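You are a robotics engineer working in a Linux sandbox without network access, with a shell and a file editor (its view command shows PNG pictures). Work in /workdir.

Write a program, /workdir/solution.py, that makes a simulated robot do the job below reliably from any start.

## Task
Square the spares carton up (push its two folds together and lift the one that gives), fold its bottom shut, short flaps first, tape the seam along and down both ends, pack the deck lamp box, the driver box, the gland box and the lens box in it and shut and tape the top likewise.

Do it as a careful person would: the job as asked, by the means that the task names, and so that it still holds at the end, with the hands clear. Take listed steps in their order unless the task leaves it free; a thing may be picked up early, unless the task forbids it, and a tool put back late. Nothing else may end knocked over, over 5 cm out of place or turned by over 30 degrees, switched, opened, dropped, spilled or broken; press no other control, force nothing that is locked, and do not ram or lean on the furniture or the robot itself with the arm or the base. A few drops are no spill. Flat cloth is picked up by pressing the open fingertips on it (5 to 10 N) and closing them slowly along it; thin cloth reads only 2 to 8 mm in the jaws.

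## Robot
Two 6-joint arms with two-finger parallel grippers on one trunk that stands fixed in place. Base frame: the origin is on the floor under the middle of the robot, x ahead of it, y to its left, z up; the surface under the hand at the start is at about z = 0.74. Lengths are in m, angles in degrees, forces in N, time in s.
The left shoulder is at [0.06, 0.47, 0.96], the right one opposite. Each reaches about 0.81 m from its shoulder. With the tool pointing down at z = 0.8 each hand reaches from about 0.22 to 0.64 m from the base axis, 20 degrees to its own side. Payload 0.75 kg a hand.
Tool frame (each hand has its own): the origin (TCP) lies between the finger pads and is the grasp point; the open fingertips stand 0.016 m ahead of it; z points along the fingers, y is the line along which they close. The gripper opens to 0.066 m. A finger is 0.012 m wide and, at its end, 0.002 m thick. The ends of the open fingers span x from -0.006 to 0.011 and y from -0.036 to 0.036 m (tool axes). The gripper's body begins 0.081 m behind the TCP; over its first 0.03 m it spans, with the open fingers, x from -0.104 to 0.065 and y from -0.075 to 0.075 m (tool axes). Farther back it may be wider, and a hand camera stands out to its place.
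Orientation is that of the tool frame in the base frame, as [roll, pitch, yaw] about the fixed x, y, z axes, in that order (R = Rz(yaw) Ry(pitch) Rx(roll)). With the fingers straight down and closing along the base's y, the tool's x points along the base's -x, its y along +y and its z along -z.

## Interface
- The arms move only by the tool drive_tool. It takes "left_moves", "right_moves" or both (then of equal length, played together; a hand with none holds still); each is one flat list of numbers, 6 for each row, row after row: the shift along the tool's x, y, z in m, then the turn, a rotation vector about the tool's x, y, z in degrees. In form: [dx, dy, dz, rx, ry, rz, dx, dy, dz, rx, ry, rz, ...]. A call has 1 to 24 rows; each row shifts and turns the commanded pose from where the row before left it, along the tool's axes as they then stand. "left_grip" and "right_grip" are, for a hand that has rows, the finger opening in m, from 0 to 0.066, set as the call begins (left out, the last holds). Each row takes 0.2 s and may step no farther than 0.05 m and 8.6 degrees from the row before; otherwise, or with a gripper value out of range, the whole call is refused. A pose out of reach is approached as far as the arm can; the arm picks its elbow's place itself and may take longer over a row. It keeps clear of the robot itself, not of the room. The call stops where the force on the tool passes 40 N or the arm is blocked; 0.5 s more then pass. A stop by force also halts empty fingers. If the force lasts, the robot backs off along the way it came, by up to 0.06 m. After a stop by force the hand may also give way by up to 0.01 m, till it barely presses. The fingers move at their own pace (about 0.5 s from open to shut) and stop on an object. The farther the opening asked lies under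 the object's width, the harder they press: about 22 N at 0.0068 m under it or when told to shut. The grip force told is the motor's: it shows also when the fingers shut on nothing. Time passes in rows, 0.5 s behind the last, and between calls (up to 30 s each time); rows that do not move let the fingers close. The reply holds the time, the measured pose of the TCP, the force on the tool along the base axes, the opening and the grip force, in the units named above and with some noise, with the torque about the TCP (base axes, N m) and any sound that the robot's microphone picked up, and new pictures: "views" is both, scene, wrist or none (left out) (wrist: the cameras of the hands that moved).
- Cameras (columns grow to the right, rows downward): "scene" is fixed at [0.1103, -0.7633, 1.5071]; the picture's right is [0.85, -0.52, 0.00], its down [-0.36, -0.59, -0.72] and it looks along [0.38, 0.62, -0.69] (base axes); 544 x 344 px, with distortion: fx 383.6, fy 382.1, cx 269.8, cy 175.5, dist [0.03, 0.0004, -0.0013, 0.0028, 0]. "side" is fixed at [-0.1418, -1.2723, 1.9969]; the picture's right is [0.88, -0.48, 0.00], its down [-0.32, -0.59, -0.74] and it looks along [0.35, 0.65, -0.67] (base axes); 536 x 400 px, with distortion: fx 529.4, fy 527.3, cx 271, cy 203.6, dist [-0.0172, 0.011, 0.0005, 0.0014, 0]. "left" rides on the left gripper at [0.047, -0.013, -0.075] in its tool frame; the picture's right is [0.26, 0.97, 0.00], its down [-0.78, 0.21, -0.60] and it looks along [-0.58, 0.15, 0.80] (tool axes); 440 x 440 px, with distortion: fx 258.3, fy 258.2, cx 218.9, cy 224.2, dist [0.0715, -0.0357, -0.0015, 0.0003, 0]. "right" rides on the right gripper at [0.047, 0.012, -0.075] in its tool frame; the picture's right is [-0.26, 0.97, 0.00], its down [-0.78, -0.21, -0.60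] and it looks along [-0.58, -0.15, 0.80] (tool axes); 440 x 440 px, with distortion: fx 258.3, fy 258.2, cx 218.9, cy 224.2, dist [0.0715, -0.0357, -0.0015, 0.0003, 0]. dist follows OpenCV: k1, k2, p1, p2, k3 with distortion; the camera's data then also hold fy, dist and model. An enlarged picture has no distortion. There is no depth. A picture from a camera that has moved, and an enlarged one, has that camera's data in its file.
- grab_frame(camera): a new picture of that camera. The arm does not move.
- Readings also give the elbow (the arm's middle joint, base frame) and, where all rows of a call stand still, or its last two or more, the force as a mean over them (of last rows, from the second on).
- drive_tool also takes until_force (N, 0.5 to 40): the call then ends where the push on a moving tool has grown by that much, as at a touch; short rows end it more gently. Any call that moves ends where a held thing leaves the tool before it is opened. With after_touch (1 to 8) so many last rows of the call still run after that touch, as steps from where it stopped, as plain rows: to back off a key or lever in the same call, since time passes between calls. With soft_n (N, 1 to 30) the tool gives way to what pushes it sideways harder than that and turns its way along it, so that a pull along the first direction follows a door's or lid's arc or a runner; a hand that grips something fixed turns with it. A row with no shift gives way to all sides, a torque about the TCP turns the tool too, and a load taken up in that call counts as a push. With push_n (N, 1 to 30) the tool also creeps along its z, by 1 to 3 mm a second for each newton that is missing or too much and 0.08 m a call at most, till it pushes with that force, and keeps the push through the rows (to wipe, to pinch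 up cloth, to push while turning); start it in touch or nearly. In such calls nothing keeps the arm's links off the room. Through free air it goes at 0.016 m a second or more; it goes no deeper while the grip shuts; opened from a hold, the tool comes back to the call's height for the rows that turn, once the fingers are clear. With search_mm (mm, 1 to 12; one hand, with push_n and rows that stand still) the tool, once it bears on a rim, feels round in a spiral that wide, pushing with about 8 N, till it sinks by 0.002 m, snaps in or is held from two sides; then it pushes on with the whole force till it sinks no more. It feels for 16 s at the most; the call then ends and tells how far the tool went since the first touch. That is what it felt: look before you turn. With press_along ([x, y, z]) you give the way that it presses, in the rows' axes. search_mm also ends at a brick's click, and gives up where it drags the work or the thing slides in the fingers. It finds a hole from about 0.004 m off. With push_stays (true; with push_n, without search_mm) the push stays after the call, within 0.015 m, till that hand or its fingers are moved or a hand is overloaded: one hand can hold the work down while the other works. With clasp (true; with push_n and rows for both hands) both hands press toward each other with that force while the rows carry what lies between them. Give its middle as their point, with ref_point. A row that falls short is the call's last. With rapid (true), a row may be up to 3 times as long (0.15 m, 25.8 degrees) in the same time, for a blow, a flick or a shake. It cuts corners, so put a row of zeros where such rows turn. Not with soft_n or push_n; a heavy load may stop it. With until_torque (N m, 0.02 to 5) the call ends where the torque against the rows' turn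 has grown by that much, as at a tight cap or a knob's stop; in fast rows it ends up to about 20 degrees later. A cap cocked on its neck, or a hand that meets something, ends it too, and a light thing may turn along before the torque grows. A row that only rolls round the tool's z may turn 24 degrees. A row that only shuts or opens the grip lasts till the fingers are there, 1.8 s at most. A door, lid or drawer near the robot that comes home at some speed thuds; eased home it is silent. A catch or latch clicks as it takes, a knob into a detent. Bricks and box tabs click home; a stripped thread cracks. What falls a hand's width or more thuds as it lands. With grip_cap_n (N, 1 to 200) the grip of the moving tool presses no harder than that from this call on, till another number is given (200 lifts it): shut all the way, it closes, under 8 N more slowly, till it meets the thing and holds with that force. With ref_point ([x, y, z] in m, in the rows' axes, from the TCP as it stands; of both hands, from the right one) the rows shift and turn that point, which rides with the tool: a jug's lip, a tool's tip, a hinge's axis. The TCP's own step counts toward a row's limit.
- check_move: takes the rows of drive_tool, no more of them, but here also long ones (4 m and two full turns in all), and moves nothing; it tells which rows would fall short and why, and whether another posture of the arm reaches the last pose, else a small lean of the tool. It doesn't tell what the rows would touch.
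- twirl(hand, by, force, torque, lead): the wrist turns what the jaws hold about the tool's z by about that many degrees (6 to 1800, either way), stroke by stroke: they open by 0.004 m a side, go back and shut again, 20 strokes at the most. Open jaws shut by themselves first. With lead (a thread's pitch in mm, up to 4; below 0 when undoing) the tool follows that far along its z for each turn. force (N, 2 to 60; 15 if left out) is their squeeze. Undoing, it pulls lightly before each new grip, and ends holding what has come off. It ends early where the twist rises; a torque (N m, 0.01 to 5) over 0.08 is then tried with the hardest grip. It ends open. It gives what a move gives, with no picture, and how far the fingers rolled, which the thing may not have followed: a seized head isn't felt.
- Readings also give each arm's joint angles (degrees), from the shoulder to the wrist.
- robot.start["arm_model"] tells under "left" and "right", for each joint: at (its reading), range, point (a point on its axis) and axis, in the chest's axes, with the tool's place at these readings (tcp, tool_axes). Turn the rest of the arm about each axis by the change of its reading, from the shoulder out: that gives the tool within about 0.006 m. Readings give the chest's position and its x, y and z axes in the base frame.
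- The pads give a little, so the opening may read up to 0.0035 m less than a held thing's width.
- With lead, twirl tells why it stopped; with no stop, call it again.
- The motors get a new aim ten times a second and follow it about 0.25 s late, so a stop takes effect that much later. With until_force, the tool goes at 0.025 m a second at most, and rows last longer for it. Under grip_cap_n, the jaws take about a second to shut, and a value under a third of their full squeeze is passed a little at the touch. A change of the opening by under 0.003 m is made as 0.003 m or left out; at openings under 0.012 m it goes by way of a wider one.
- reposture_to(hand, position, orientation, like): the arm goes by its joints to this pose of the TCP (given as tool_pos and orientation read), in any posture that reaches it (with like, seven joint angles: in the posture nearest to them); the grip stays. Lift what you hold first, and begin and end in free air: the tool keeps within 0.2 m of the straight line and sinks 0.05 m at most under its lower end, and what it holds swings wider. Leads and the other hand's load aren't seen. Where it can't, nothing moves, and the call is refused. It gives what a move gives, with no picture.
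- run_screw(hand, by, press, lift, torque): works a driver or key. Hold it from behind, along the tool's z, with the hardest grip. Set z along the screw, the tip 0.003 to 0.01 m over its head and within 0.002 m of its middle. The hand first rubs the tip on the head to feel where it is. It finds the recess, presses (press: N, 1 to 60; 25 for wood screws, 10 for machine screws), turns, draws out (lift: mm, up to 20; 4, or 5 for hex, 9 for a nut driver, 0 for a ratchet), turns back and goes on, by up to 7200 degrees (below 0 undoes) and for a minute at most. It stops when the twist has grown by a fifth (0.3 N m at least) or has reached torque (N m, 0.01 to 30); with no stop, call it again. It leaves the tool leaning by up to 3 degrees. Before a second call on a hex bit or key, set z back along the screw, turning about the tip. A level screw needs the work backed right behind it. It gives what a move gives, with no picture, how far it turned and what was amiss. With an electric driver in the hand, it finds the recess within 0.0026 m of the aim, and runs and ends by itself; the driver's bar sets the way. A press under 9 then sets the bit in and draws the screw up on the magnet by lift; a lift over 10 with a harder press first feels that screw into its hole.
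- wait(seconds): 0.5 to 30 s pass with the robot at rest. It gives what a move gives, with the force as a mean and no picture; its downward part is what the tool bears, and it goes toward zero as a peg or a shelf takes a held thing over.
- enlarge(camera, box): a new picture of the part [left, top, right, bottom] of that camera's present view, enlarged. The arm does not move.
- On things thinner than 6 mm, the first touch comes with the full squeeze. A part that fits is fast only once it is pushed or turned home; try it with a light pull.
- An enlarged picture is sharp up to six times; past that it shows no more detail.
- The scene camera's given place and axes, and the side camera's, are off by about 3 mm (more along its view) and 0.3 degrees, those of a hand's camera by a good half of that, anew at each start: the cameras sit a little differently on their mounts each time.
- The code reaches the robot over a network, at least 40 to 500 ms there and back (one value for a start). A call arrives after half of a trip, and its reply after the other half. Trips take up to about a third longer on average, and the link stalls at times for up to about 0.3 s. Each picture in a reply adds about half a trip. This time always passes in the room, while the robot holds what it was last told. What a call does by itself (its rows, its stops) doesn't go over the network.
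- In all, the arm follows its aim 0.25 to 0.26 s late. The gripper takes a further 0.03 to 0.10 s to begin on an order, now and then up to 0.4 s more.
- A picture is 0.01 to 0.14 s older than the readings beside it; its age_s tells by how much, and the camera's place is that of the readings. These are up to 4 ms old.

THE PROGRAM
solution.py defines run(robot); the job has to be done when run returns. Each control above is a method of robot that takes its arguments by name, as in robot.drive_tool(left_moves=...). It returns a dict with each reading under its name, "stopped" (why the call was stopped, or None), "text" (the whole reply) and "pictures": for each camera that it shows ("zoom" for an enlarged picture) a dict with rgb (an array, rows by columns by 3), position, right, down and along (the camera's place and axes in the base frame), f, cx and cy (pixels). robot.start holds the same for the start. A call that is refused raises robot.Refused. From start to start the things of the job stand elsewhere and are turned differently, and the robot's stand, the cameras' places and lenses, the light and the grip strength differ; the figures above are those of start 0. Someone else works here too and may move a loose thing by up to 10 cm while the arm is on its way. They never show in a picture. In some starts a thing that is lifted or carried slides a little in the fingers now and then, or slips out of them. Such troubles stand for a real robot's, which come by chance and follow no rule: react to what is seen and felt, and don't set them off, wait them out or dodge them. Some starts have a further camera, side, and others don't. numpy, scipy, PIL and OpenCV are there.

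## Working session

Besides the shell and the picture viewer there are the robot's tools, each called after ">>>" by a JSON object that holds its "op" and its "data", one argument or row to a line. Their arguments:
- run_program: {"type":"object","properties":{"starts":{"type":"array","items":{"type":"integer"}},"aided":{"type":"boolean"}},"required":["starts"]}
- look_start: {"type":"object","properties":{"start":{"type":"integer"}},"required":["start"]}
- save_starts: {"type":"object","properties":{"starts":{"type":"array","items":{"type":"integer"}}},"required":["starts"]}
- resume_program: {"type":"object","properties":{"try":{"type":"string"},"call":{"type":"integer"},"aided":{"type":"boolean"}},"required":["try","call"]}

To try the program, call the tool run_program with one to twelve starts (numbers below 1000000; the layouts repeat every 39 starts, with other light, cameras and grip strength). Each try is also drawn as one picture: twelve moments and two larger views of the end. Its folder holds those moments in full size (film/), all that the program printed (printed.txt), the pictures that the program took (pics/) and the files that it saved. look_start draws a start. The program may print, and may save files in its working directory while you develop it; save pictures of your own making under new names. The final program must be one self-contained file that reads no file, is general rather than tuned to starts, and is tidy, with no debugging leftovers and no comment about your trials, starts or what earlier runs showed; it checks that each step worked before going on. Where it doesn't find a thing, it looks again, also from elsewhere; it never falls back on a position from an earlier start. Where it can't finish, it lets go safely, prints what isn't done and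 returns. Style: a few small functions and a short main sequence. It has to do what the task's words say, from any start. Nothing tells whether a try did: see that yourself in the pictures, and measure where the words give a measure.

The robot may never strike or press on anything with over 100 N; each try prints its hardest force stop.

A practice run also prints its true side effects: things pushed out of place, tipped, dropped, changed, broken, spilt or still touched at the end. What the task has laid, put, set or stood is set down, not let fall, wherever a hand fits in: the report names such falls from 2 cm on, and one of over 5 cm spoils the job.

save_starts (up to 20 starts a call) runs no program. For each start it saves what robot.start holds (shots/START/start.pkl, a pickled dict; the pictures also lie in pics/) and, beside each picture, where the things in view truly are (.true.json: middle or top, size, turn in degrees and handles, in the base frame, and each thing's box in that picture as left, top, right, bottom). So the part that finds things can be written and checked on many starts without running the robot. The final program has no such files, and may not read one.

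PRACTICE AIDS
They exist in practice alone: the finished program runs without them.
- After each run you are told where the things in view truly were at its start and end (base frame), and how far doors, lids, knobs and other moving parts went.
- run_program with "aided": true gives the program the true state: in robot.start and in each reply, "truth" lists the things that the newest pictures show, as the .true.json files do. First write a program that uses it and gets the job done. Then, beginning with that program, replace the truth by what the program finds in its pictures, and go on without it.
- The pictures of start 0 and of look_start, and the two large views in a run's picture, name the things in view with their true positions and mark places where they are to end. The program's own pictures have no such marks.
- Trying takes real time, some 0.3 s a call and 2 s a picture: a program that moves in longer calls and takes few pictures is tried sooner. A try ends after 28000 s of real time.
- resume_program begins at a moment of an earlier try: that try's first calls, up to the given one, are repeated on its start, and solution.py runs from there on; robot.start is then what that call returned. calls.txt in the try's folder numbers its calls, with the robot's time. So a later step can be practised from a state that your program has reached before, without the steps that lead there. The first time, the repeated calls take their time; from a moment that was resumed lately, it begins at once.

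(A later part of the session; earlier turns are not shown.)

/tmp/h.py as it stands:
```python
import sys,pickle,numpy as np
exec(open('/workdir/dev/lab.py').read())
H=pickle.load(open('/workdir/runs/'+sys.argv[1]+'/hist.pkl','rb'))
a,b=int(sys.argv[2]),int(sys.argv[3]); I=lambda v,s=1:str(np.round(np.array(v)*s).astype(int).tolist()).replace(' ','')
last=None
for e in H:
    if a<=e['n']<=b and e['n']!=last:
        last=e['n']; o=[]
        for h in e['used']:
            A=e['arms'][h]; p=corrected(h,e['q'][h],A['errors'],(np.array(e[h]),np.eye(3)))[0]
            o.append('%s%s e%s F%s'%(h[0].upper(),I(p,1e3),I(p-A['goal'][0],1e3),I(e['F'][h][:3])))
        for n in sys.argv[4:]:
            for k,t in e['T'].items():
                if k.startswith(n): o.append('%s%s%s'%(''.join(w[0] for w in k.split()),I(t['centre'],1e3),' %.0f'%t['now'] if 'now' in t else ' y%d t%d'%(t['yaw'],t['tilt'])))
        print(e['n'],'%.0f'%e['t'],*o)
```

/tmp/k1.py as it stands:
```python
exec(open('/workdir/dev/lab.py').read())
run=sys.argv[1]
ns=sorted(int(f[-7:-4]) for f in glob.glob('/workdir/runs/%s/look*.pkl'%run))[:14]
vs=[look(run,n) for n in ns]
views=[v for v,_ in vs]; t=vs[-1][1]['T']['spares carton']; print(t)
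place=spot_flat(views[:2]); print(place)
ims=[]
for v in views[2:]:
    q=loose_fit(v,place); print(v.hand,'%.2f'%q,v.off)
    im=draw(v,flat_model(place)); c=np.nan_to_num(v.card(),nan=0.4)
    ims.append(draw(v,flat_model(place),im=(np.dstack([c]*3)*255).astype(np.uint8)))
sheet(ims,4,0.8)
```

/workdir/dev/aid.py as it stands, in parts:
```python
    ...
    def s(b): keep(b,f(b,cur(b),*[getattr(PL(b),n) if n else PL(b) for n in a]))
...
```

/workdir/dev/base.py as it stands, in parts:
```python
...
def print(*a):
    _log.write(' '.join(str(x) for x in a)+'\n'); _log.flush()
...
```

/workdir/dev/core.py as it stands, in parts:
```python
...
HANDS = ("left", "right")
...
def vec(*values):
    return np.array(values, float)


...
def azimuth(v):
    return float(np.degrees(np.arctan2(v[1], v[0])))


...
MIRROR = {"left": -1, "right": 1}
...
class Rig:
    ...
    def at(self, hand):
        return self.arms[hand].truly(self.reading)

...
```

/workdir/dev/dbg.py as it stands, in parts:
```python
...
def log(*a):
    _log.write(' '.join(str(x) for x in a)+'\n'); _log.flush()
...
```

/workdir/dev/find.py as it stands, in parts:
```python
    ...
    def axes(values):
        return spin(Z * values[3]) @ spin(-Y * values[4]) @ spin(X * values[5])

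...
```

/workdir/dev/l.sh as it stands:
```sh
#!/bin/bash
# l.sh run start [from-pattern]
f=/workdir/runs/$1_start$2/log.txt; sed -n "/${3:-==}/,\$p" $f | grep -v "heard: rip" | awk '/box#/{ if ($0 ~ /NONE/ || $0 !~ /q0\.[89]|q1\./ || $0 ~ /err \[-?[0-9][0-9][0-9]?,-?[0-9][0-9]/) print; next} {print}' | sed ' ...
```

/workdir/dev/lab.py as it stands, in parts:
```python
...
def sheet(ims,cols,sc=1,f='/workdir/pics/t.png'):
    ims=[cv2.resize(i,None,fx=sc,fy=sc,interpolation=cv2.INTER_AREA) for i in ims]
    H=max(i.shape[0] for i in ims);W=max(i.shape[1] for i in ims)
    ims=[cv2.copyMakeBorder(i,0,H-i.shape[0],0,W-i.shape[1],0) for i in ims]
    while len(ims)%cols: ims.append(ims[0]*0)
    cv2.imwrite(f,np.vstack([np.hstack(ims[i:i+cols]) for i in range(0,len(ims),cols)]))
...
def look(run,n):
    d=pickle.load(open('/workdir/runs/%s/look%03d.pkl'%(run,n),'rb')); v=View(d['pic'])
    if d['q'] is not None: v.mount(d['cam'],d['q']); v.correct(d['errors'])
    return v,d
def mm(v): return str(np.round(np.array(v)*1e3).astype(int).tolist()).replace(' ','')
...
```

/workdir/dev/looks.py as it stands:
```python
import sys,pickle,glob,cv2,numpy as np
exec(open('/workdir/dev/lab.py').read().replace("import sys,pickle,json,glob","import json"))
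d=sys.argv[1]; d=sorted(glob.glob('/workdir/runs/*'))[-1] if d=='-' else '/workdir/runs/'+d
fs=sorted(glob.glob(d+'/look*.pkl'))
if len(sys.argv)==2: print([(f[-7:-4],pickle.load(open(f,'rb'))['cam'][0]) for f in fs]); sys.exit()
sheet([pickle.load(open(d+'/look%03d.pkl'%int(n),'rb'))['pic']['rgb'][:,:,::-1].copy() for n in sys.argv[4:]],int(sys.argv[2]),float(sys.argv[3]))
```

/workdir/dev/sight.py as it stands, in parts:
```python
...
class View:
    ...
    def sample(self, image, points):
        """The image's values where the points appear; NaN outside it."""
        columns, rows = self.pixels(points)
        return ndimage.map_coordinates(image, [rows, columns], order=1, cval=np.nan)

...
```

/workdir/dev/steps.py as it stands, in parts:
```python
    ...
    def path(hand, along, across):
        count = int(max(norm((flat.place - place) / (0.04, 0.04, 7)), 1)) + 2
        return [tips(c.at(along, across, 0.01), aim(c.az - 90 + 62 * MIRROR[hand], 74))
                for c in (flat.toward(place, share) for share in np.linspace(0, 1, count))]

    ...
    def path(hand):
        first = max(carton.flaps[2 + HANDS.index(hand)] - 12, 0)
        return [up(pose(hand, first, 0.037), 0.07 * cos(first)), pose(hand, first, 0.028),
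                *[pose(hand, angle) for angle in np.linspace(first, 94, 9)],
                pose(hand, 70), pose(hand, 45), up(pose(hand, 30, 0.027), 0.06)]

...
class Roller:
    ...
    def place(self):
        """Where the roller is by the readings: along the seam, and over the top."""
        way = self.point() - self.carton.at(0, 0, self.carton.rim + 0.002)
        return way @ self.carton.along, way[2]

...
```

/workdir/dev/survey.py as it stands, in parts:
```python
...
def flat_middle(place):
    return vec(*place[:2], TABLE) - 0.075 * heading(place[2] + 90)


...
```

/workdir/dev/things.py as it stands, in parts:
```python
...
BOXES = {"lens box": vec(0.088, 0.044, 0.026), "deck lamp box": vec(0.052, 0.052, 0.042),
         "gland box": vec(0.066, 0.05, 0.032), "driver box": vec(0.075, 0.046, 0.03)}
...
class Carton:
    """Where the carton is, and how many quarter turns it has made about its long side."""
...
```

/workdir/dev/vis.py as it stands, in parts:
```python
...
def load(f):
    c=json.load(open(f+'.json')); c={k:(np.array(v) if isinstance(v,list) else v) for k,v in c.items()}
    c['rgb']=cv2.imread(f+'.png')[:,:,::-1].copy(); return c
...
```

```bash
cd /workdir; cat > /tmp/pk.py <<'E'
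exec(open('/workdir/dev/lab.py').read())
import re
for run in sys.argv[1:]:
    H=pickle.load(open('/workdir/runs/'+run+'/hist.pkl','rb')); L=open('/workdir/runs/'+run+'/log.txt').read()
    a=int(re.search(r'== pack_boxes after call (\d+)',L).group(1)); b=int(re.search(r'== <lambda> after call (\d+)',L).group(1))
    last=None; print(run)
    for e in H:
        if a<=e['n']<=b:
            T=e['T']; l,r=vec(*T['left wall']['centre']),vec(*T['right wall']['centre']); c=Carton(3,*(l+r)[:2]/2,azimuth(l-r)); o=[]
            for m in BOXES:
                d=vec(*T[m]['centre'])-c.at(0,0,0)
                if abs(d@c.along)<0.11 and abs(d@c.across)<0.08 and d[2]<0.1: o.append('%s%s t%d'%(m[:2],mm((d@c.along,d@c.across,d[2])),T[m]['tilt']))
            if o!=last: print(' ',e['n'],mm(c.place[:2]),*o)
            last=o
E
python3 /tmp/pk.py 082_start154 082_start134 | cut -c1-150; dev/l.sh 082 134 "== pack_boxes" | head -40 | cut -c1-200
```

```text
082_start154
  353 [337,37]
  364 [337,37] le[29,27,50] t1
  365 [337,37] le[28,28,34] t2
  366 [337,37] le[24,29,19] t6
  378 [337,37] le[24,29,19] t6 de[-27,39,53] t0
  379 [337,38] le[75,28,20] t0 de[27,39,32] t0
  380 [337,38] le[75,28,20] t0 de[24,39,27] t6
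  391 [337,38] le[75,28,20] t0 de[24,39,27] t6 gl[26,-33,45] t1
  392 [337,38] le[75,28,20] t0 de[24,39,27] t6 gl[25,-33,30] t1
  393 [337,38] le[75,28,20] t0 de[24,39,27] t6 gl[22,-34,22] t5
  394 [337,38] le[75,28,20] t0 de[24,39,27] t6 gl[23,-35,22] t5
  404 [337,38] le[75,28,20] t0 de[24,39,27] t6 gl[23,-35,22] t5 dr[-30,28,46] t1
  405 [337,38] le[75,28,20] t0 de[24,39,27] t6 gl[23,-35,22] t5 dr[-34,29,34] t2
  406 [336,38] le[79,31,20] t0 de[29,40,27] t6 gl[24,-34,22] t5 dr[-33,29,22] t8
  407 [336,38] le[82,30,20] t0 de[30,39,27] t7 gl[23,-34,22] t5 dr[-33,29,22] t8
082_start134
  456 [329,30]
  466 [329,30] le[27,27,45] t1
  467 [330,31] le[25,26,30] t0
  468 [330,31] le[23,26,19] t6
  479 [330,31] le[23,26,19] t6 de[-30,31,40] t4
  480 [328,44] le[59,28,21] t1 de[10,36,25] t1
  481 [328,44] le[59,28,21] t1 de[10,36,24] t0
  493 [328,44] le[59,28,21] t1 de[10,36,24] t0 gl[11,-29,47] t1
  494 [327,44] le[59,28,21] t1 de[10,36,24] t0 gl[11,-30,30] t1
  495 [328,44] le[59,28,21] t1 de[10,36,24] t0 gl[11,-30,22] t4
  496 [328,44] le[59,28,21] t1 de[10,36,24] t0 gl[12,-30,22] t4
  506 [327,44] le[59,28,21] t0 de[10,36,24] t0 gl[11,-30,22] t4 dr[-65,29,87] t6
  507 [327,44] le[59,28,21] t0 de[10,36,25] t0 gl[11,-30,22] t4 dr[-72,29,84] t8
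  508 [327,44] le[59,28,20] t0 de[10,36,25] t0 gl[11,-30,22] t4 dr[-75,30,22] t0
  509 [327,44] le[59,28,20] t0 de[10,36,24] t0 gl[11,-30,22] t4 dr[-75,30,22] t0
== pack_boxes after call 456 t 871.7
 >#459 t876 pack lens box
  box#472 deck  [370,292] 91 q0.79 err [6,9] 1 t0
 >#472 t900 pack deck lamp box
 >#485 t924 pack gland box
 >#499 t948 pack driver box
  inside#512 4 [0.061 0.049 0.067 0.067]
  carton#515 3 [332,46] 99.5 [10  6  2  3] q0.94 err [5,2] 0.3 | bbf 90 fbf 90 lbf 90 rbf 90 rw 90
== <lambda> after call 515 t 973.7
    lens [59,28,20] 0 0
    deck [10,36,24] 1 0
    glan [11,-30,22] 0 4
    driv [-75,30,22] -1 0
== bring after call 515 t 973.7
 >#515 t974 slide
  carton#524 3 [314,-124] 111.2 [5 8 1 2] q0.93 err [6,1] 0.2 | bbf 90 fbf 90 lbf 90 rbf 90 rw 90
== fold_shut after call 524 t 989.9
 >#524 t990 fold_short_flaps
  carton#534 3 [317,-125] 111.2 [85 85 -2  2] q0.95 err [9,0] 0.2 | bbf 90 fbf 90 lbf 90 ltf 83 rbf 90 rtf 84 rw 90
 >#534 t1013 fold_long_flaps
  carton#556 3 [318,-123] 111.6 [86 85 53 52] q0.96 err [8,1] 0.3 | bbf 90 btf 49 fbf 90 ftf 52 lbf 90 ltf 87 rbf 90 rtf 87 rw 90
== tape after call 556 t 1047.6
  gun#558  [443,-634] 8 q0.88 err [7,4] 0
 >#558 t1051 take_gun
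  gun#560 hover [446,-635] 8 q0.76 err [10,3] 0
 >#565 t1067 lay_tape
  held#571 [-47,-18,-6] el101 q0.66 true [-44,-16,-13] el100 [1,1,-3] w21.9
  off#577 5 seam -2/0.37 tape 3/0.80 true [-175,5,37] -1
  off#589 12 seam -2/0.37 tape 9/0.79 true [-100,12,22] -3
  off#591 0 seam -2/0.37 tape -2/0.76 true [-99,0,21] 1
  ends heard: snap
  nudges -127/-46, -124/-46, -121/-46, -118/-46, -115/-46, -112/-46r, -97/7, -97/-4r, -50/-6, 100/-13r w24.6, 94/-13 w24.8, 88/-13 w24.8, 82/-13r w26.2 | across 5 8 6 9 8 7 13 12 1 3 4 1 2 -2 -4 -2 0 
  gun#621  [452,-636] 7 q0.87 err [8,5] -0
  carton#625 3 [319,-128] 112.5 [88 88 90 90] q0.92 err [7,0] 0.2 | bbf 90 btf 90 fbf 90 ftf 90 lbf 90 ltf 90 rbf 90 rtf 90 rw 90
  taped#628 True [1. 1. 1.]
```

```bash
cd /workdir; python3 /tmp/h.py 082_start134 476 481 "deck" "lens"; python3 /tmp/h.py 082_start134 500 509 "driver" "right top" "left top"; grep -n "bin1" runs/082_start134/*.txt | head -3; dev/l.sh 082 134 "== tape" | head -50 | cut -c1-200
```

```text
476 908 L[360,285,786] e[0,-1,1] F[0,1,7] dlb[364,284,761] y0 t0 lb[352,58,759] y-171 t6
477 910 L[360,287,983] e[0,1,-2] F[0,-1,-3] dlb[363,285,954] y0 t2 lb[352,58,759] y-171 t6
478 912 L[364,9,981] e[-3,0,-3] F[-2,6,-2] dlb[366,8,948] y9 t4 lb[352,58,759] y-171 t6
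479 914 L[365,6,813] e[-2,-3,0] F[0,-1,1] dlb[366,6,780] y9 t4 lb[352,58,759] y-171 t6
480 916 L[358,59,797] e[0,-3,2] F[3,-7,-3] dlb[361,59,765] y9 t1 lb[345,106,761] y-171 t1
481 917 L[359,61,798] e[1,-1,2] F[2,-4,-2] dlb[361,59,764] y9 t0 lb[345,106,761] y-171 t1
500 951 L[449,325,877] e[-1,2,1] F[1,-1,2] db[447,285,755] y90 t0 rtf[347,-67,878] -1 ltf[310,155,878] -1
502 953 L[451,286,774] e[0,0,0] F[2,0,2] db[447,285,755] y90 t0 rtf[347,-67,878] -1 ltf[310,155,878] -1
503 954 L[450,286,773] e[0,0,0] F[0,0,4] db[449,285,755] y90 t0 rtf[347,-67,878] -1 ltf[310,155,878] -1
504 956 L[450,286,971] e[0,1,-2] F[1,0,-4] db[448,286,953] y90 t0 rtf[347,-67,878] -1 ltf[310,155,878] -1
505 960 L[367,8,971] e[0,2,-1] F[-2,7,-3] db[362,6,952] y-170 t0 rtf[347,-67,878] -1 ltf[310,155,878] -1
506 962 L[371,-12,846] e[3,-18,44] F[-2,-3,24] db[366,-16,827] y-170 t6 rtf[347,-74,877] -11 ltf[309,155,878] -1
507 963 L[371,-19,843] e[4,-25,59] F[-4,1,30] db[367,-23,824] y-169 t8 rtf[347,-76,876] -14 ltf[309,154,878] -1
508 964 L[371,-19,843] e[4,-25,59] F[-5,4,31] db[369,-26,762] y-172 t0 rtf[347,-76,876] -15 ltf[309,154,878] -1
509 967 L[365,5,964] e[-2,-1,2] F[0,-1,-3] db[369,-26,762] y-172 t0 rtf[346,-67,878] -1 ltf[310,155,878] -1
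== tape after call 195 t 324.6
  gun#197  [446,-629] 9 q0.88 err [8,4] -1
 >#197 t328 take_gun
  gun#199 hover [448,-631] 10 q0.76 err [10,2] -0
 >#204 t344 lay_tape
  held#210 [-44,-18,-6] el105 q0.50 true [-41,-16,-10] el103 [-1,-3,-3] w21.9
  off#215 8 seam -2/0.37 tape 7/0.81 true [-174,10,38] -1
  off#217 2 seam -2/0.38 tape 0/0.81 true [-174,3,36] 1
  off#227 5 seam -3/0.39 tape 1/0.80 true [-106,7,23] 0
  off#229 0 seam -3/0.41 tape -4/0.80 true [-104,0,22] 2
  ends heard: snap
  nudges -127/-46, -124/-46, -121/-46, -118/-46, -115/-46r, -99/7, -99/-4r, -50/-7, 100/-13 w24.8, 94/-13 w25.1, 88/-13 w25.1, 82/-13 w25.4 | across 11 3 4 7 6 7 1 -0 3 4 1 0 -4 -0 3 4 5 6 34
   ! #248 heard: thud
#248 jump R[478,-458,1239] e[0,0,0] F[0,0,0] w0 stopped (right hand): the held thing left the tool;  | bbf 90 fbf 90 lbf 90 rbf 90 rw 90 c[0.249,-0.164,0.866] y-66 t90
  CLEAR a move was cut short (stopped (right hand): the held thing left the tool; )
   ! leeway left -360
  gun#253  NONE q0.26 [0.173, -0.068, 1.188]
  gun#255  NONE q0.34 [0.173, -0.068, 1.188]
  gun#257  NONE q0.31 [0.173, -0.068, 1.188]
  gun#259  NONE q0.61 [0.173, -0.068, 1.188]
  gun#261  NONE q0.26 [0.173, -0.068, 1.188]
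  gun#263  NONE q0.34 [0.173, -0.068, 1.188]
  gun#265  NONE q0.35 [0.173, -0.068, 1.188]
  gun#267  NONE q0.30 [0.173, -0.068, 1.188]
  gun#269  NONE q0.59 [0.173, -0.068, 1.188]
  gun#271  NONE q0.22 [0.173, -0.068, 1.188]
 >#271 t482 fetch_gun
  handle#279 [615,-675] [595,-799,768] [0.13 0.96 0.24] zz0.95 q0.88 err [439,-730,-515] [173,-68,1188] y85 t96 h[155,-73,1282]
  fetched#292 [449,-668,767] y10 t176 h[354,-667,761]
  gun#294  NONE q0.59 [0.449, -0.668, 0.767]
  gun#296  NONE q0.00 [0.449, -0.668, 0.767]
  gun#298  NONE q0.18 [0.449, -0.668, 0.767]
  gun#300  NONE q0.30 [0.449, -0.668, 0.767]
  gun#302  NONE q0.26 [0.449, -0.668, 0.767]
 >#302 t563 fetch_gun
  handle#310 [355,-660] [369,-666,749] [0.98 0.17 0.05] zz0.99 q0.87 err [10,0,-13] [449,-668,767] y10 t176 h[354,-667,761]
  fetched#322 [435,-638,769] y10 t0 h[346,-671,769]
  gun#324  [443,-633] 10 q0.88 err [8,5] 0
 >#324 t616 take_gun
  gun#326 hover [445,-634] 10 q0.78 err [10,4] 0
 >#331 t633 return_gun
  nudges  | across
  gun#345  [441,-634] 9 q0.87 err [8,5] -0
  carton#350 1 [327,-131] 114.4 [83 85 48 45] q0.87 err [8,1] 0.1 | bbf 90 fbf 90 lbf 90 rbf 90 rw 90
  taped#350 False 0
  gun#352  [442,-635] 8 q0.88 err [9,4] -1
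 >#352 t669 take_gun
  gun#354 hover [444,-636] 9 q0.77 err [11,3] -0
 >#359 t685 lay_tape
  held#365 [-41,-18,-8] el98 q0.67 true [-37,-16,-13] el97 [3,4,-3] w21.9
```

```bash
cd /workdir; python3 /tmp/h.py 082_start135 184 203 "back bot" "front bot" "left wall" | cut -c1-170; echo; python3 /tmp/h.py 082_start149 179 198 "back bot" "front bot" "left wall"| cut -c1-170; grep -n ">#.*fold_long" runs/082_start146/log.txt
```

```text
185 303 L[420,-72,1046] e[1,0,1] F[-7,8,-4] R[211,-180,1054] e[-1,1,1] F[0,-1,3] bbf[385,-92,955] 0 fbf[244,-151,955] 0 lw[269,-19,866] 88
186 304 L[410,-77,972] e[0,-1,-3] F[2,-3,3] R[221,-177,986] e[1,0,3] F[-1,1,2] bbf[385,-92,955] 0 fbf[244,-151,955] 0 lw[269,-19,866] 88
187 305 L[392,-84,977] e[2,0,2] F[6,-9,1] R[240,-168,984] e[1,1,1] F[-4,-2,-1] bbf[387,-91,955] 0 fbf[246,-149,955] 1 lw[270,-18,866] 88
188 306 L[387,-85,977] e[6,3,1] F[9,-7,0] R[248,-164,984] e[-1,1,1] F[-6,-3,-1] bbf[385,-91,955] 5 fbf[250,-147,955] 7 lw[271,-17,866] 88
189 307 L[384,-87,977] e[8,3,1] F[10,-6,1] R[248,-164,984] e[-2,0,1] F[-6,-4,-1] bbf[383,-92,955] 8 fbf[250,-147,955] 7 lw[270,-17,867] 88
190 307 L[380,-88,976] e[15,7,3] F[12,-6,1] R[254,-159,982] e[-6,1,1] F[-9,-4,0] bbf[381,-92,955] 10 fbf[254,-145,954] 14 lw[270,-17,866] 88
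191 308 L[378,-88,978] e[20,9,6] F[12,-5,2] R[258,-157,982] e[-5,1,1] F[-9,-5,1] bbf[380,-93,954] 13 fbf[256,-144,953] 18 lw[271,-17,866] 88
192 309 L[375,-91,978] e[23,9,7] F[13,-4,2] R[258,-157,982] e[-5,2,1] F[-4,0,3] bbf[377,-94,954] 15 fbf[256,-144,953] 20 lw[269,-17,866] 89
193 310 L[360,-97,969] e[17,7,7] F[9,-5,2] R[269,-153,979] e[-3,2,3] F[-8,-5,3] bbf[360,-107,960] 10 fbf[249,-147,943] 48 lw[255,-26,869] 88
194 311 L[359,-99,962] e[18,6,8] F[6,2,4] R[275,-151,971] e[-4,1,1] F[-8,-4,2] bbf[359,-108,954] 12 fbf[251,-147,939] 56 lw[251,-28,866] 88
195 312 L[353,-101,953] e[16,5,9] F[3,4,5] R[286,-148,964] e[0,1,3] F[-5,-4,4] bbf[351,-112,954] 12 fbf[246,-150,934] 63 lw[247,-31,866] 89
196 313 L[349,-103,948] e[12,3,12] F[6,2,6] R[291,-147,955] e[1,0,2] F[-4,-2,1] bbf[342,-120,957] 11 fbf[221,-160,951] 28 lw[246,-34,868] 92
197 314 L[350,-104,943] e[13,3,17] F[9,1,10] R[294,-146,945] e[1,0,2] F[0,0,2] bbf[342,-121,954] 14 fbf[222,-160,951] 28 lw[247,-34,866] 92
198 315 L[354,-104,928] e[17,3,17] F[8,0,9] R[295,-145,933] e[0,0,2] F[-1,0,3] bbf[342,-123,954] 14 fbf[221,-161,951] 28 lw[247,-35,866] 92
199 323 L[354,-102,924] e[17,4,13] F[8,0,9] R[295,-146,931] e[0,-1,0] F[0,-1,1] bbf[342,-122,954] 13 fbf[221,-161,951] 28 lw[247,-35,866] 92
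200 325 L[359,-96,965] e[1,1,-2] F[0,-1,-4] R[277,-154,971] e[2,0,-2] F[4,3,-1] bbf[356,-119,956] 2 fbf[227,-158,951] 28 lw[250,-35,867] 89
201 326 L[384,-86,1044] e[0,0,1] F[-5,8,-2] R[248,-165,1047] e[0,0,-2] F[1,0,-3] bbf[357,-119,955] 2 fbf[228,-158,951] 28 lw[250,-35,866] 89
202 330 L[189,70,1091] e[1,-1,1] F[4,-8,3] R[188,-325,1089] e[0,0,-1] F[3,2,2] bbf[357,-119,955] 2 fbf[228,-158,951] 28 lw[250,-35,866] 89
203 332 L[188,72,1091] e[0,1,1] F[2,-7,3] R[188,-326,1089] e[0,0,-1] F[3,3,1] bbf[357,-119,955] 2 fbf[228,-158,951] 28 lw[250,-35,866] 89

180 333 L[475,-41,1045] e[-1,1,-1] F[-7,7,-3] R[285,-177,1054] e[0,0,1] F[1,1,3] bbf[442,-76,955] 0 fbf[309,-153,955] 0 lw[319,-18,866] 90
181 334 L[467,-46,967] e[-1,0,-8] F[0,0,0] R[293,-172,984] e[0,0,1] F[1,0,4] bbf[442,-76,955] 0 fbf[309,-153,955] 0 lw[319,-18,866] 90
182 335 L[451,-56,976] e[1,1,1] F[8,-8,1] R[310,-162,983] e[-1,-1,0] F[-4,-3,-2] bbf[444,-75,955] 1 fbf[312,-151,955] 1 lw[319,-18,866] 88
183 336 L[447,-57,976] e[7,5,0] F[10,-6,1] R[319,-156,983] e[-2,-1,-1] F[-6,-5,-1] bbf[443,-75,955] 6 fbf[318,-147,955] 8 lw[321,-16,866] 88
184 337 L[443,-60,976] e[8,6,0] F[11,-5,0] R[320,-156,982] e[-2,-1,-1] F[-7,-5,-2] bbf[440,-76,955] 8 fbf[318,-147,955] 9 lw[320,-17,866] 88
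185 338 L[440,-62,976] e[16,10,4] F[13,-4,1] R[327,-151,981] e[-4,-2,0] F[-9,-7,0] bbf[439,-77,955] 12 fbf[323,-145,954] 17 lw[321,-17,866] 89
186 339 L[436,-64,979] e[19,12,8] F[13,-3,3] R[330,-150,981] e[-3,-1,1] F[-9,-7,2] bbf[437,-78,954] 15 fbf[324,-144,953] 20 lw[321,-17,866] 89
187 340 L[433,-67,979] e[20,12,9] F[13,-3,2] R[329,-149,982] e[-3,-1,1] F[-2,-1,2] bbf[434,-79,954] 17 fbf[323,-145,953] 21 lw[319,-17,866] 89
188 341 L[430,-69,974] e[25,14,12] F[9,4,7] R[336,-143,979] e[-4,1,3] F[-10,-7,4] bbf[430,-82,953] 22 fbf[327,-143,950] 32 lw[318,-18,866] 89
189 342 L[421,-75,971] e[20,11,11] F[9,0,4] R[338,-142,978] e[-3,2,2] F[-8,-6,1] bbf[419,-88,953] 22 fbf[321,-146,945] 43 lw[305,-25,866] 89
190 343 L[417,-78,958] e[18,9,7] F[4,1,3] R[344,-139,970] e[-4,1,0] F[-6,-4,2] bbf[411,-95,954] 15 fbf[314,-150,938] 56 lw[294,-33,866] 88
191 344 L[398,-87,944] e[0,0,1] F[1,-1,3] R[354,-136,961] e[-1,0,0] F[-5,-3,-1] bbf[385,-100,961] 8 fbf[270,-164,949] 24 lw[273,-41,861] 88
192 345 L[398,-87,936] e[-1,0,1] F[1,-1,2] R[358,-134,954] e[0,0,0] F[-5,-3,-1] bbf[383,-100,962] 8 fbf[267,-164,949] 24 lw[272,-41,861] 88
193 346 L[401,-86,929] e[1,0,1] F[1,0,2] R[362,-132,945] e[1,0,1] F[-3,-3,0] bbf[385,-100,961] 8 fbf[269,-164,949] 24 lw[273,-41,861] 88
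194 346 L[402,-86,924] e[1,0,2] F[0,-1,3] R[363,-130,934] e[1,1,1] F[0,1,2] bbf[387,-100,960] 8 fbf[271,-164,949] 24 lw[274,-41,861] 88
195 355 L[402,-85,920] e[1,1,-1] F[0,0,5] R[363,-130,931] e[0,0,-2] F[0,1,1] bbf[386,-101,960] 8 fbf[270,-164,949] 24 lw[274,-41,861] 88
196 357 L[418,-75,967] e[-1,0,1] F[0,0,-2] R[344,-141,973] e[-1,1,1] F[4,4,-1] bbf[403,-105,955] 8 fbf[287,-169,952] 24 lw[283,-44,866] 88
197 358 L[443,-60,1042] e[0,0,0] F[-7,7,-3] R[318,-156,1050] e[-1,1,0] F[-1,0,-3] bbf[403,-105,955] 8 fbf[287,-169,952] 24 lw[283,-44,866] 88
198 362 L[254,88,1090] e[0,0,0] F[4,-7,3] R[253,-309,1091] e[0,0,1] F[2,3,2] bbf[403,-105,955] 8 fbf[287,-169,952] 24 lw[283,-44,866] 88
44: >#163 t279 fold_long_flaps
95: >#370 t678 fold_long_flaps
```

```bash
cd /workdir; python3 /tmp/k1.py 082_start129; cp pics/t.png pics/a.png; python3 dev/looks.py 082_start132 | tr -d "'" | tail -c 200; python3 dev/looks.py 082_start151 | tr -d "'" | tail -c 500; dev/l.sh 082 132 "== open_up"; grep "deck" runs/082_start151/log.txt | head
```

```text
{'name': 'spares carton', 'centre': [0.38, -0.225, 0.742], 'size': [0.22, 0.101, 0.004], 'yaw': -90.0, 'tilt': 0, 'foot_top_z': [0.74, 0.743]}
[ 0.38  -0.225  0.   ]
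right 0.36 [ 7.185 -3.27  -0.266 -0.029 -0.074  0.046]
right 0.72 [ 7.068 -2.194 -0.667 -0.028 -0.03  -0.011]
right 0.23 [ 0.737 -0.571 -0.141  0.027  0.015 -0.023]
right 0.88 [ 1.397 -2.107 -3.336 -0.001 -0.002  0.001]
right 0.38 [ 1.008 -1.329 -2.961  0.005  0.002  0.001]
right 0.83 [ 0.393  3.93  -4.486  0.026 -0.006  0.01 ]
left 0.99 [ 0.916  2.348  0.401  0.007 -0.001 -0.002]
left 0.92 [-2.089  0.896  2.923  0.011  0.009  0.002]
left 0.99 [ 1.841  0.197  1.736 -0.003  0.004 -0.   ]
left 0.92 [ 0.14   2.026 -1.844  0.004  0.001  0.008]
left 0.99 [-0.959  2.11  -1.871  0.003 -0.     0.006]
left 0.96 [ 1.293  1.698 -0.176 -0.001  0.    -0.002]
(056, l), (071, l), (073, l), (075, l), (084, l), (086, l), (088, l), (089, r), (106, l), (107, r), (121, l), (122, r), (140, l), (141, r), (153, l), (154, r), (156, l), (157, r), (159, l), (160, r)]
(046, l), (055, l), (064, l), (066, l), (068, l), (074, l), (076, l), (078, l), (080, l), (082, l), (087, l), (089, l), (091, l), (093, l), (095, l), (100, l), (102, l), (104, l), (106, l), (108, l), (113, l), (115, l), (117, l), (119, l), (121, l), (126, l), (128, l), (130, l), (132, l), (134, l), (139, l), (141, l), (143, l), (145, l), (147, l), (152, l), (154, l), (156, l), (158, l), (160, l), (165, l), (167, l), (169, l), (171, l), (173, l), (178, l), (180, l), (182, l), (184, l), (186, l)]
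== open_up after call 86 t 137.9
  flat#89 [480,-181] 89.3 q0.99 err [0,-6] -0.7
 >#89 t142 drag_flat
  flat#107 [418,-59] 87.5 q0.99 err [3,-4] -0.5
 >#107 t162 drag_flat
  flat#122 [395,-32] 88.9 q1.00 err [3,-4] -0.1
 >#122 t177 square_up
  carton#141 0 [400,-25] 88.7 -2 q0.95 err [6,-1] -0.5 | rw 88
== turn_over after call 141 t 213.8
 >#141 t214 tumble
s turn_over <lambda> _ see_carton <run_path>.Failed: the carton wasn't found 
  box#35 deck  [267,19] 155 q0.98 err [-2,4] -1 t0
 >#62 t96 park deck lamp box
  box#64 deck hover [265,16] 156 q0.98 err [-4,1] 0 t0
  box#66 deck hover [267,15] 156 q0.98 err [-2,0] 0 t0
  box#68 deck hover [265,16] 156 q0.98 err [-4,1] 0 t0
  box#74 deck  [267,19] 156 q0.98 err [-2,4] -0 t0
 >#76 t122 park deck lamp box
  box#78 deck hover [266,16] 156 q0.98 err [-3,1] 0 t0
  box#80 deck hover [267,16] 156 q0.98 err [-2,1] 0 t0
  box#82 deck hover [266,16] 156 q0.98 err [-3,1] 0 t0
```

View /workdir/pics/a.png

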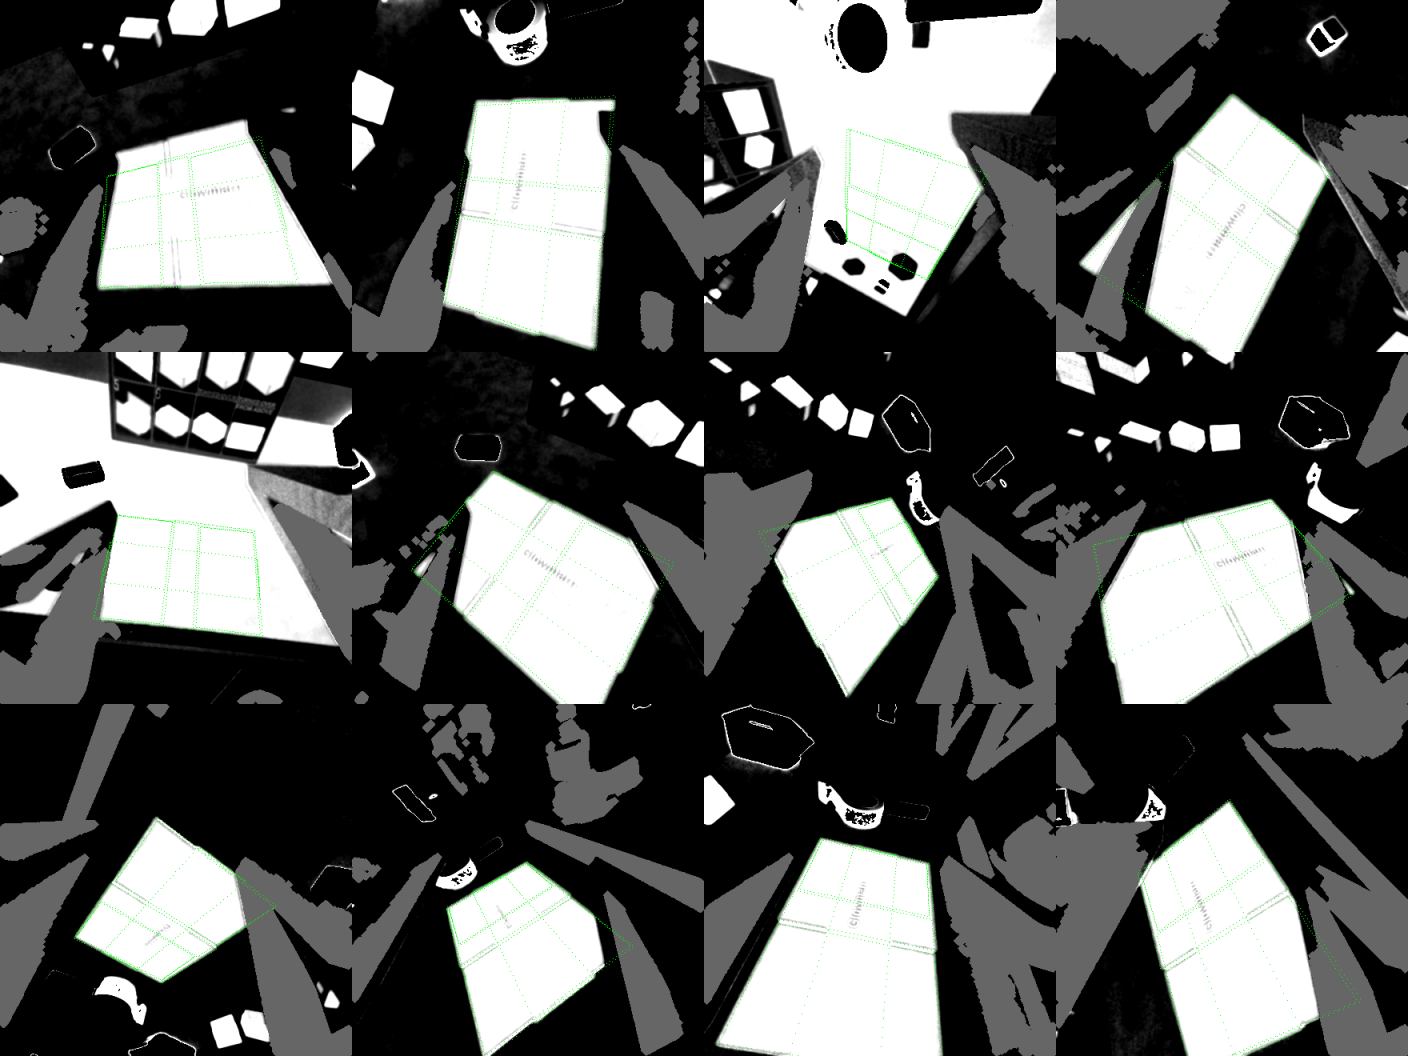

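```bash
cd /workdir; ls shots | tr '\n' ' '; cat > /tmp/k3.py <<'E'
exec(open('/workdir/dev/lab.py').read())
import os
M={h:[] for h in HANDS}; seen=set()
for d in sorted(glob.glob('/workdir/runs/0[78]*'))[::-1]:
    run=d.split('/')[-1]; st=run.split('start')[1]
    if st in seen or not os.path.exists(d+'/look004.pkl') or not os.path.exists(d+'/look030.pkl'): continue
    seen.add(st)
    for f in sorted(glob.glob(d+'/look0*.pkl'))[:14]:
        v,dd=look(run,int(f[-7:-4]))
        if v.hand:
            x,y=np.meshgrid(np.linspace(-0.9,0.9,450),np.linspace(-0.9,0.9,450))
            P=v.eye+(np.dstack([x,y,np.ones_like(x)]))@v.axes.T
            M[v.hand].append(np.nan_to_num(v.sample(v.rgb.max(2),P.reshape(-1,3)).reshape(450,450)))
ims=[]
for h in HANDS:
    A=np.array(M[h]); print(A.shape); im=np.percentile(A,80,axis=0).astype(np.uint8); im=cv2.resize(np.dstack([im]*3),None,fx=1.6,fy=1.6)
    for k in np.arange(-0.8,0.81,0.2):
        p=int((k+0.9)/1.8*720); cv2.line(im,(p,0),(p,720),(0,120,0),1); cv2.line(im,(0,p),(720,p),(0,120,0),1); cv2.putText(im,'%.1f'%k,(p,12),0,0.4,(0,0,255)); cv2.putText(im,'%.1f'%k,(0,p),0,0.4,(0,0,255))
    ims.append(im)
sheet(ims,2)
pickle.dump({h:np.percentile(np.array(M[h]),80,axis=0) for h in HANDS},open('/tmp/fing.pkl','wb'))
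E
python3 /tmp/k3.py
```

```text
0 1 10 11 12 13 14 15 16 17 18 19 2 20 21 22 23 24 25 26 27 28 29 3 30 31 32 33 34 35 36 37 38 4 5 6 7 8 9 (174, 450, 450)
(203, 450, 450)
```

View /workdir/pics/t.png

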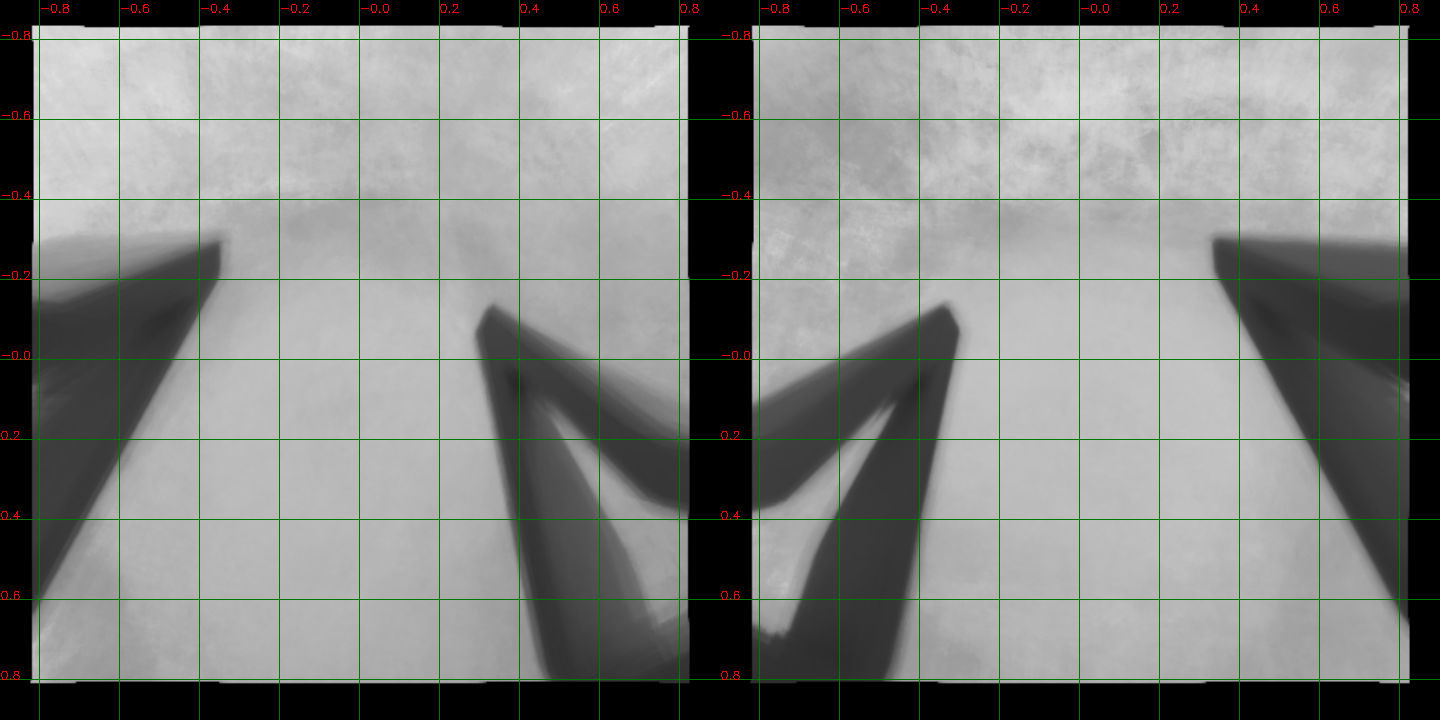

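```bash
cd /workdir; cat > /tmp/k4.py <<'E'
exec(open('/workdir/dev/lab.py').read())
import os
FING=[np.array(p) for p in ([(0.32,-0.32),(0.9,-0.29),(0.9,0.84),(0.325,-0.2)],[(-0.335,-0.16),(-0.28,-0.07),(-0.49,0.9),(-0.9,0.9),(-0.9,0.15)])]
seen=set()
for d in sorted(glob.glob('/workdir/runs/0[78]*'))[::-1]:
    run=d.split('/')[-1]; st=run.split('start')[1]
    if st in seen or not os.path.exists(d+'/look004.pkl') or not os.path.exists(d+'/look030.pkl'): continue
    seen.add(st); R={h:[] for h in HANDS}
    for f in sorted(glob.glob(d+'/look0*.pkl'))[:14]:
        v,dd=look(run,int(f[-7:-4]))
        if v.hand:
            t=dd['T']['spares carton']; pl=vec(*t['centre'][:2],t['yaw']+90); mid=flat_middle(pl)
            H,W=v.tint.shape; x=(np.arange(W)[None]-v.lens[0,2])/v.lens[0,0]*MIRROR[v.hand]+np.zeros((H,1)); y=(np.arange(H)[:,None]-v.lens[1,2])/v.lens[1,1]+np.zeros((1,W))
            m=(x>0.6)&(y>-0.2)&(y<0.2)|(x<-0.48)&(x>-0.58)&(y>0.45)&(y<0.75)
            L=v.rgb.max(2)
            cp=mid+np.array([(a,b,0) for a in np.linspace(-0.05,0.05,7) for b in np.linspace(-0.05,0.05,7)])
            c=[np.nanmedian(v.sample(l,cp)) for l in (v.tint,v.hue,L)]
            tb=(L>100)&(v.tint<c[0]-0.2)&(v.tint>c[0]-0.5)
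            R[v.hand].append([np.median(l[m]) for l in (v.tint,v.hue,L)]+c+[np.median(l[tb]) for l in (v.tint,v.hue,L)])
    for h in HANDS:
        A=np.array(R[h]); m=np.median(A,0); s=A.std(0)
        print('%4s %s fin %5.2f(%.2f) %5.2f %3.0f(%2.0f) | card %.2f(%.2f) %5.2f %3.0f(%2.0f) | table %.2f(%.2f) %5.2f %3.0f'%(st,h[0],m[0],s[0],m[1],m[2],s[2],m[3],s[3],m[4],m[5],s[5],m[6],s[6],m[7],m[8]))
E
python3 /tmp/k4.py
```

```text
 155 l fin  0.13(0.01) -0.01  43( 7) | card 0.61(0.01) -0.15 176(12) | table 0.33(0.02) -0.10 145
 155 r fin  0.16(0.01)  0.01  48( 6) | card 0.63(0.00) -0.12 183( 6) | table 0.38(0.01) -0.09 146
 154 l fin  0.12(0.01) -0.04  42( 5) | card 0.61(0.00) -0.17 163( 6) | table 0.32(0.04) -0.13 137
 154 r fin  0.05(0.01)  0.01  48( 5) | card 0.53(0.00) -0.12 196(11) | table 0.28(0.01) -0.08 150
 153 l fin  0.04(0.00)  0.00  50( 4) | card 0.53(0.00) -0.13 175( 4) | table 0.25(0.02) -0.09 146
 153 r fin  0.02(0.01) -0.00  50( 7) | card 0.50(0.00) -0.12 183( 9) | table 0.25(0.01) -0.10 153
 151 l fin  0.05(0.01)  0.05  46( 9) | card 0.54(0.00) -0.08 169(11) | table 0.24(0.02) -0.03 147
 151 r fin  0.05(0.01)  0.03  49( 4) | card 0.56(0.01) -0.11 174(11) | table 0.28(0.01) -0.07 149
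 146 l fin  0.15(0.02)  0.02  49( 8) | card 0.60(0.00) -0.11 169(10) | table 0.32(0.02) -0.07 148
 146 r fin  0.10(0.03)  0.02  44( 4) | card 0.60(0.00) -0.12 166( 6) | table 0.34(0.01) -0.09 135
 139 l fin  0.06(0.01)  0.02  45( 8) | card 0.57(0.01) -0.12 170(12) | table 0.30(0.02) -0.08 142
 139 r fin  0.14(0.02)  0.02  43( 5) | card 0.63(0.01) -0.12 158( 8) | table 0.37(0.01) -0.09 136
 135 l fin  0.06(0.01) -0.02  58( 6) | card 0.55(0.00) -0.15 182( 7) | table 0.22(0.04) -0.09 162
 135 r fin  0.07(0.02) -0.01  51( 6) | card 0.53(0.00) -0.14 191( 9) | table 0.28(0.01) -0.11 159
 134 l fin  0.07(0.01) -0.01  45(10) | card 0.56(0.01) -0.14 165(17) | table 0.27(0.02) -0.09 142
 134 r fin  0.07(0.01)  0.01  46( 4) | card 0.56(0.00) -0.13 176(10) | table 0.31(0.01) -0.10 145
 129 l fin  0.19(0.01)  0.05  54( 7) | card 0.66(0.00) -0.09 201(13) | table 0.36(0.02) -0.04 164
 129 r fin  0.23(0.02)  0.06  57( 7) | card 0.70(0.01) -0.09 216( 8) | table 0.46(0.01) -0.06 176
 121 l fin  0.12(0.01) -0.00  57( 7) | card 0.59(0.00) -0.14 192( 4) | table 0.32(0.01) -0.10 167
 121 r fin  0.05(0.01)  0.01  40( 7) | card 0.56(0.00) -0.13 166( 8) | table 0.31(0.01) -0.11 140
  26 l fin  0.03(0.01) -0.01  50( 4) | card 0.53(0.00) -0.14 168( 9) | table 0.18(0.04) -0.06 164
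  26 r fin  0.06(0.02)  0.01  42( 6) | card 0.56(0.00) -0.13 172( 8) | table 0.29(0.02) -0.09 149
  20 l fin  0.04(0.01)  0.00  44( 8) | card 0.55(0.00) -0.13 162(11) | table 0.26(0.01) -0.08 145
  20 r fin  0.07(0.02)  0.01  46( 5) | card 0.54(0.00) -0.13 172( 8) | table 0.28(0.01) -0.09 148
  18 l fin  0.07(0.01)  0.01  51( 6) | card 0.56(0.01) -0.13 173(16) | table 0.25(0.03) -0.07 148
  18 r fin  0.15(0.02)  0.03  50( 5) | card 0.62(0.00) -0.11 190( 4) | table 0.37(0.02) -0.07 153
  13 l fin  0.01(0.01)  0.02  51( 9) | card 0.50(0.01) -0.11 194(13) | table 0.23(0.04) -0.06 165
  13 r fin  0.14(0.02)  0.05  52( 7) | card 0.61(0.01) -0.08 203(13) | table 0.36(0.01) -0.06 171
   1 l fin  0.16(0.01)  0.03  40( 6) | card 0.64(0.01) -0.11 153(11) | table 0.35(0.01) -0.06 132
   1 r fin  0.11(0.01)  0.01  48( 5) | card 0.59(0.00) -0.13 183( 5) | table 0.33(0.01) -0.09 150
  48 l fin  0.09(0.01) -0.01  48( 8) | card 0.58(0.01) -0.14 165(10) | table 0.29(0.02) -0.09 148
  48 r fin  0.13(0.01) -0.00  46( 5) | card 0.62(0.00) -0.14 182( 9) | table 0.37(0.01) -0.11 153
  47 l fin  0.05(0.01) -0.03  42( 6) | card 0.53(0.00) -0.16 161( 4) | table 0.24(0.02) -0.11 134
  47 r fin  0.06(0.02) -0.02  41( 3) | card 0.53(0.01) -0.14 163( 9) | table 0.26(0.01) -0.10 144
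  45 l fin  0.02(0.01)  0.05  44( 5) | card 0.52(0.00) -0.09 165( 4) | table 0.25(0.01) -0.05 140
  45 r fin -0.01(0.01)  0.01  46( 6) | card 0.49(0.00) -0.13 168( 9) | table 0.23(0.01) -0.10 138Traceback (most recent call last):
  File "/tmp/k4.py", line 12, in <module>
    t=dd['T']['spares carton']; pl=vec(*t['centre'][:2],t['yaw']+90); mid=flat_middle(pl)
      ~~~~~~~^^^^^^^^^^^^^^^^^
KeyError: 'spares carton'
```

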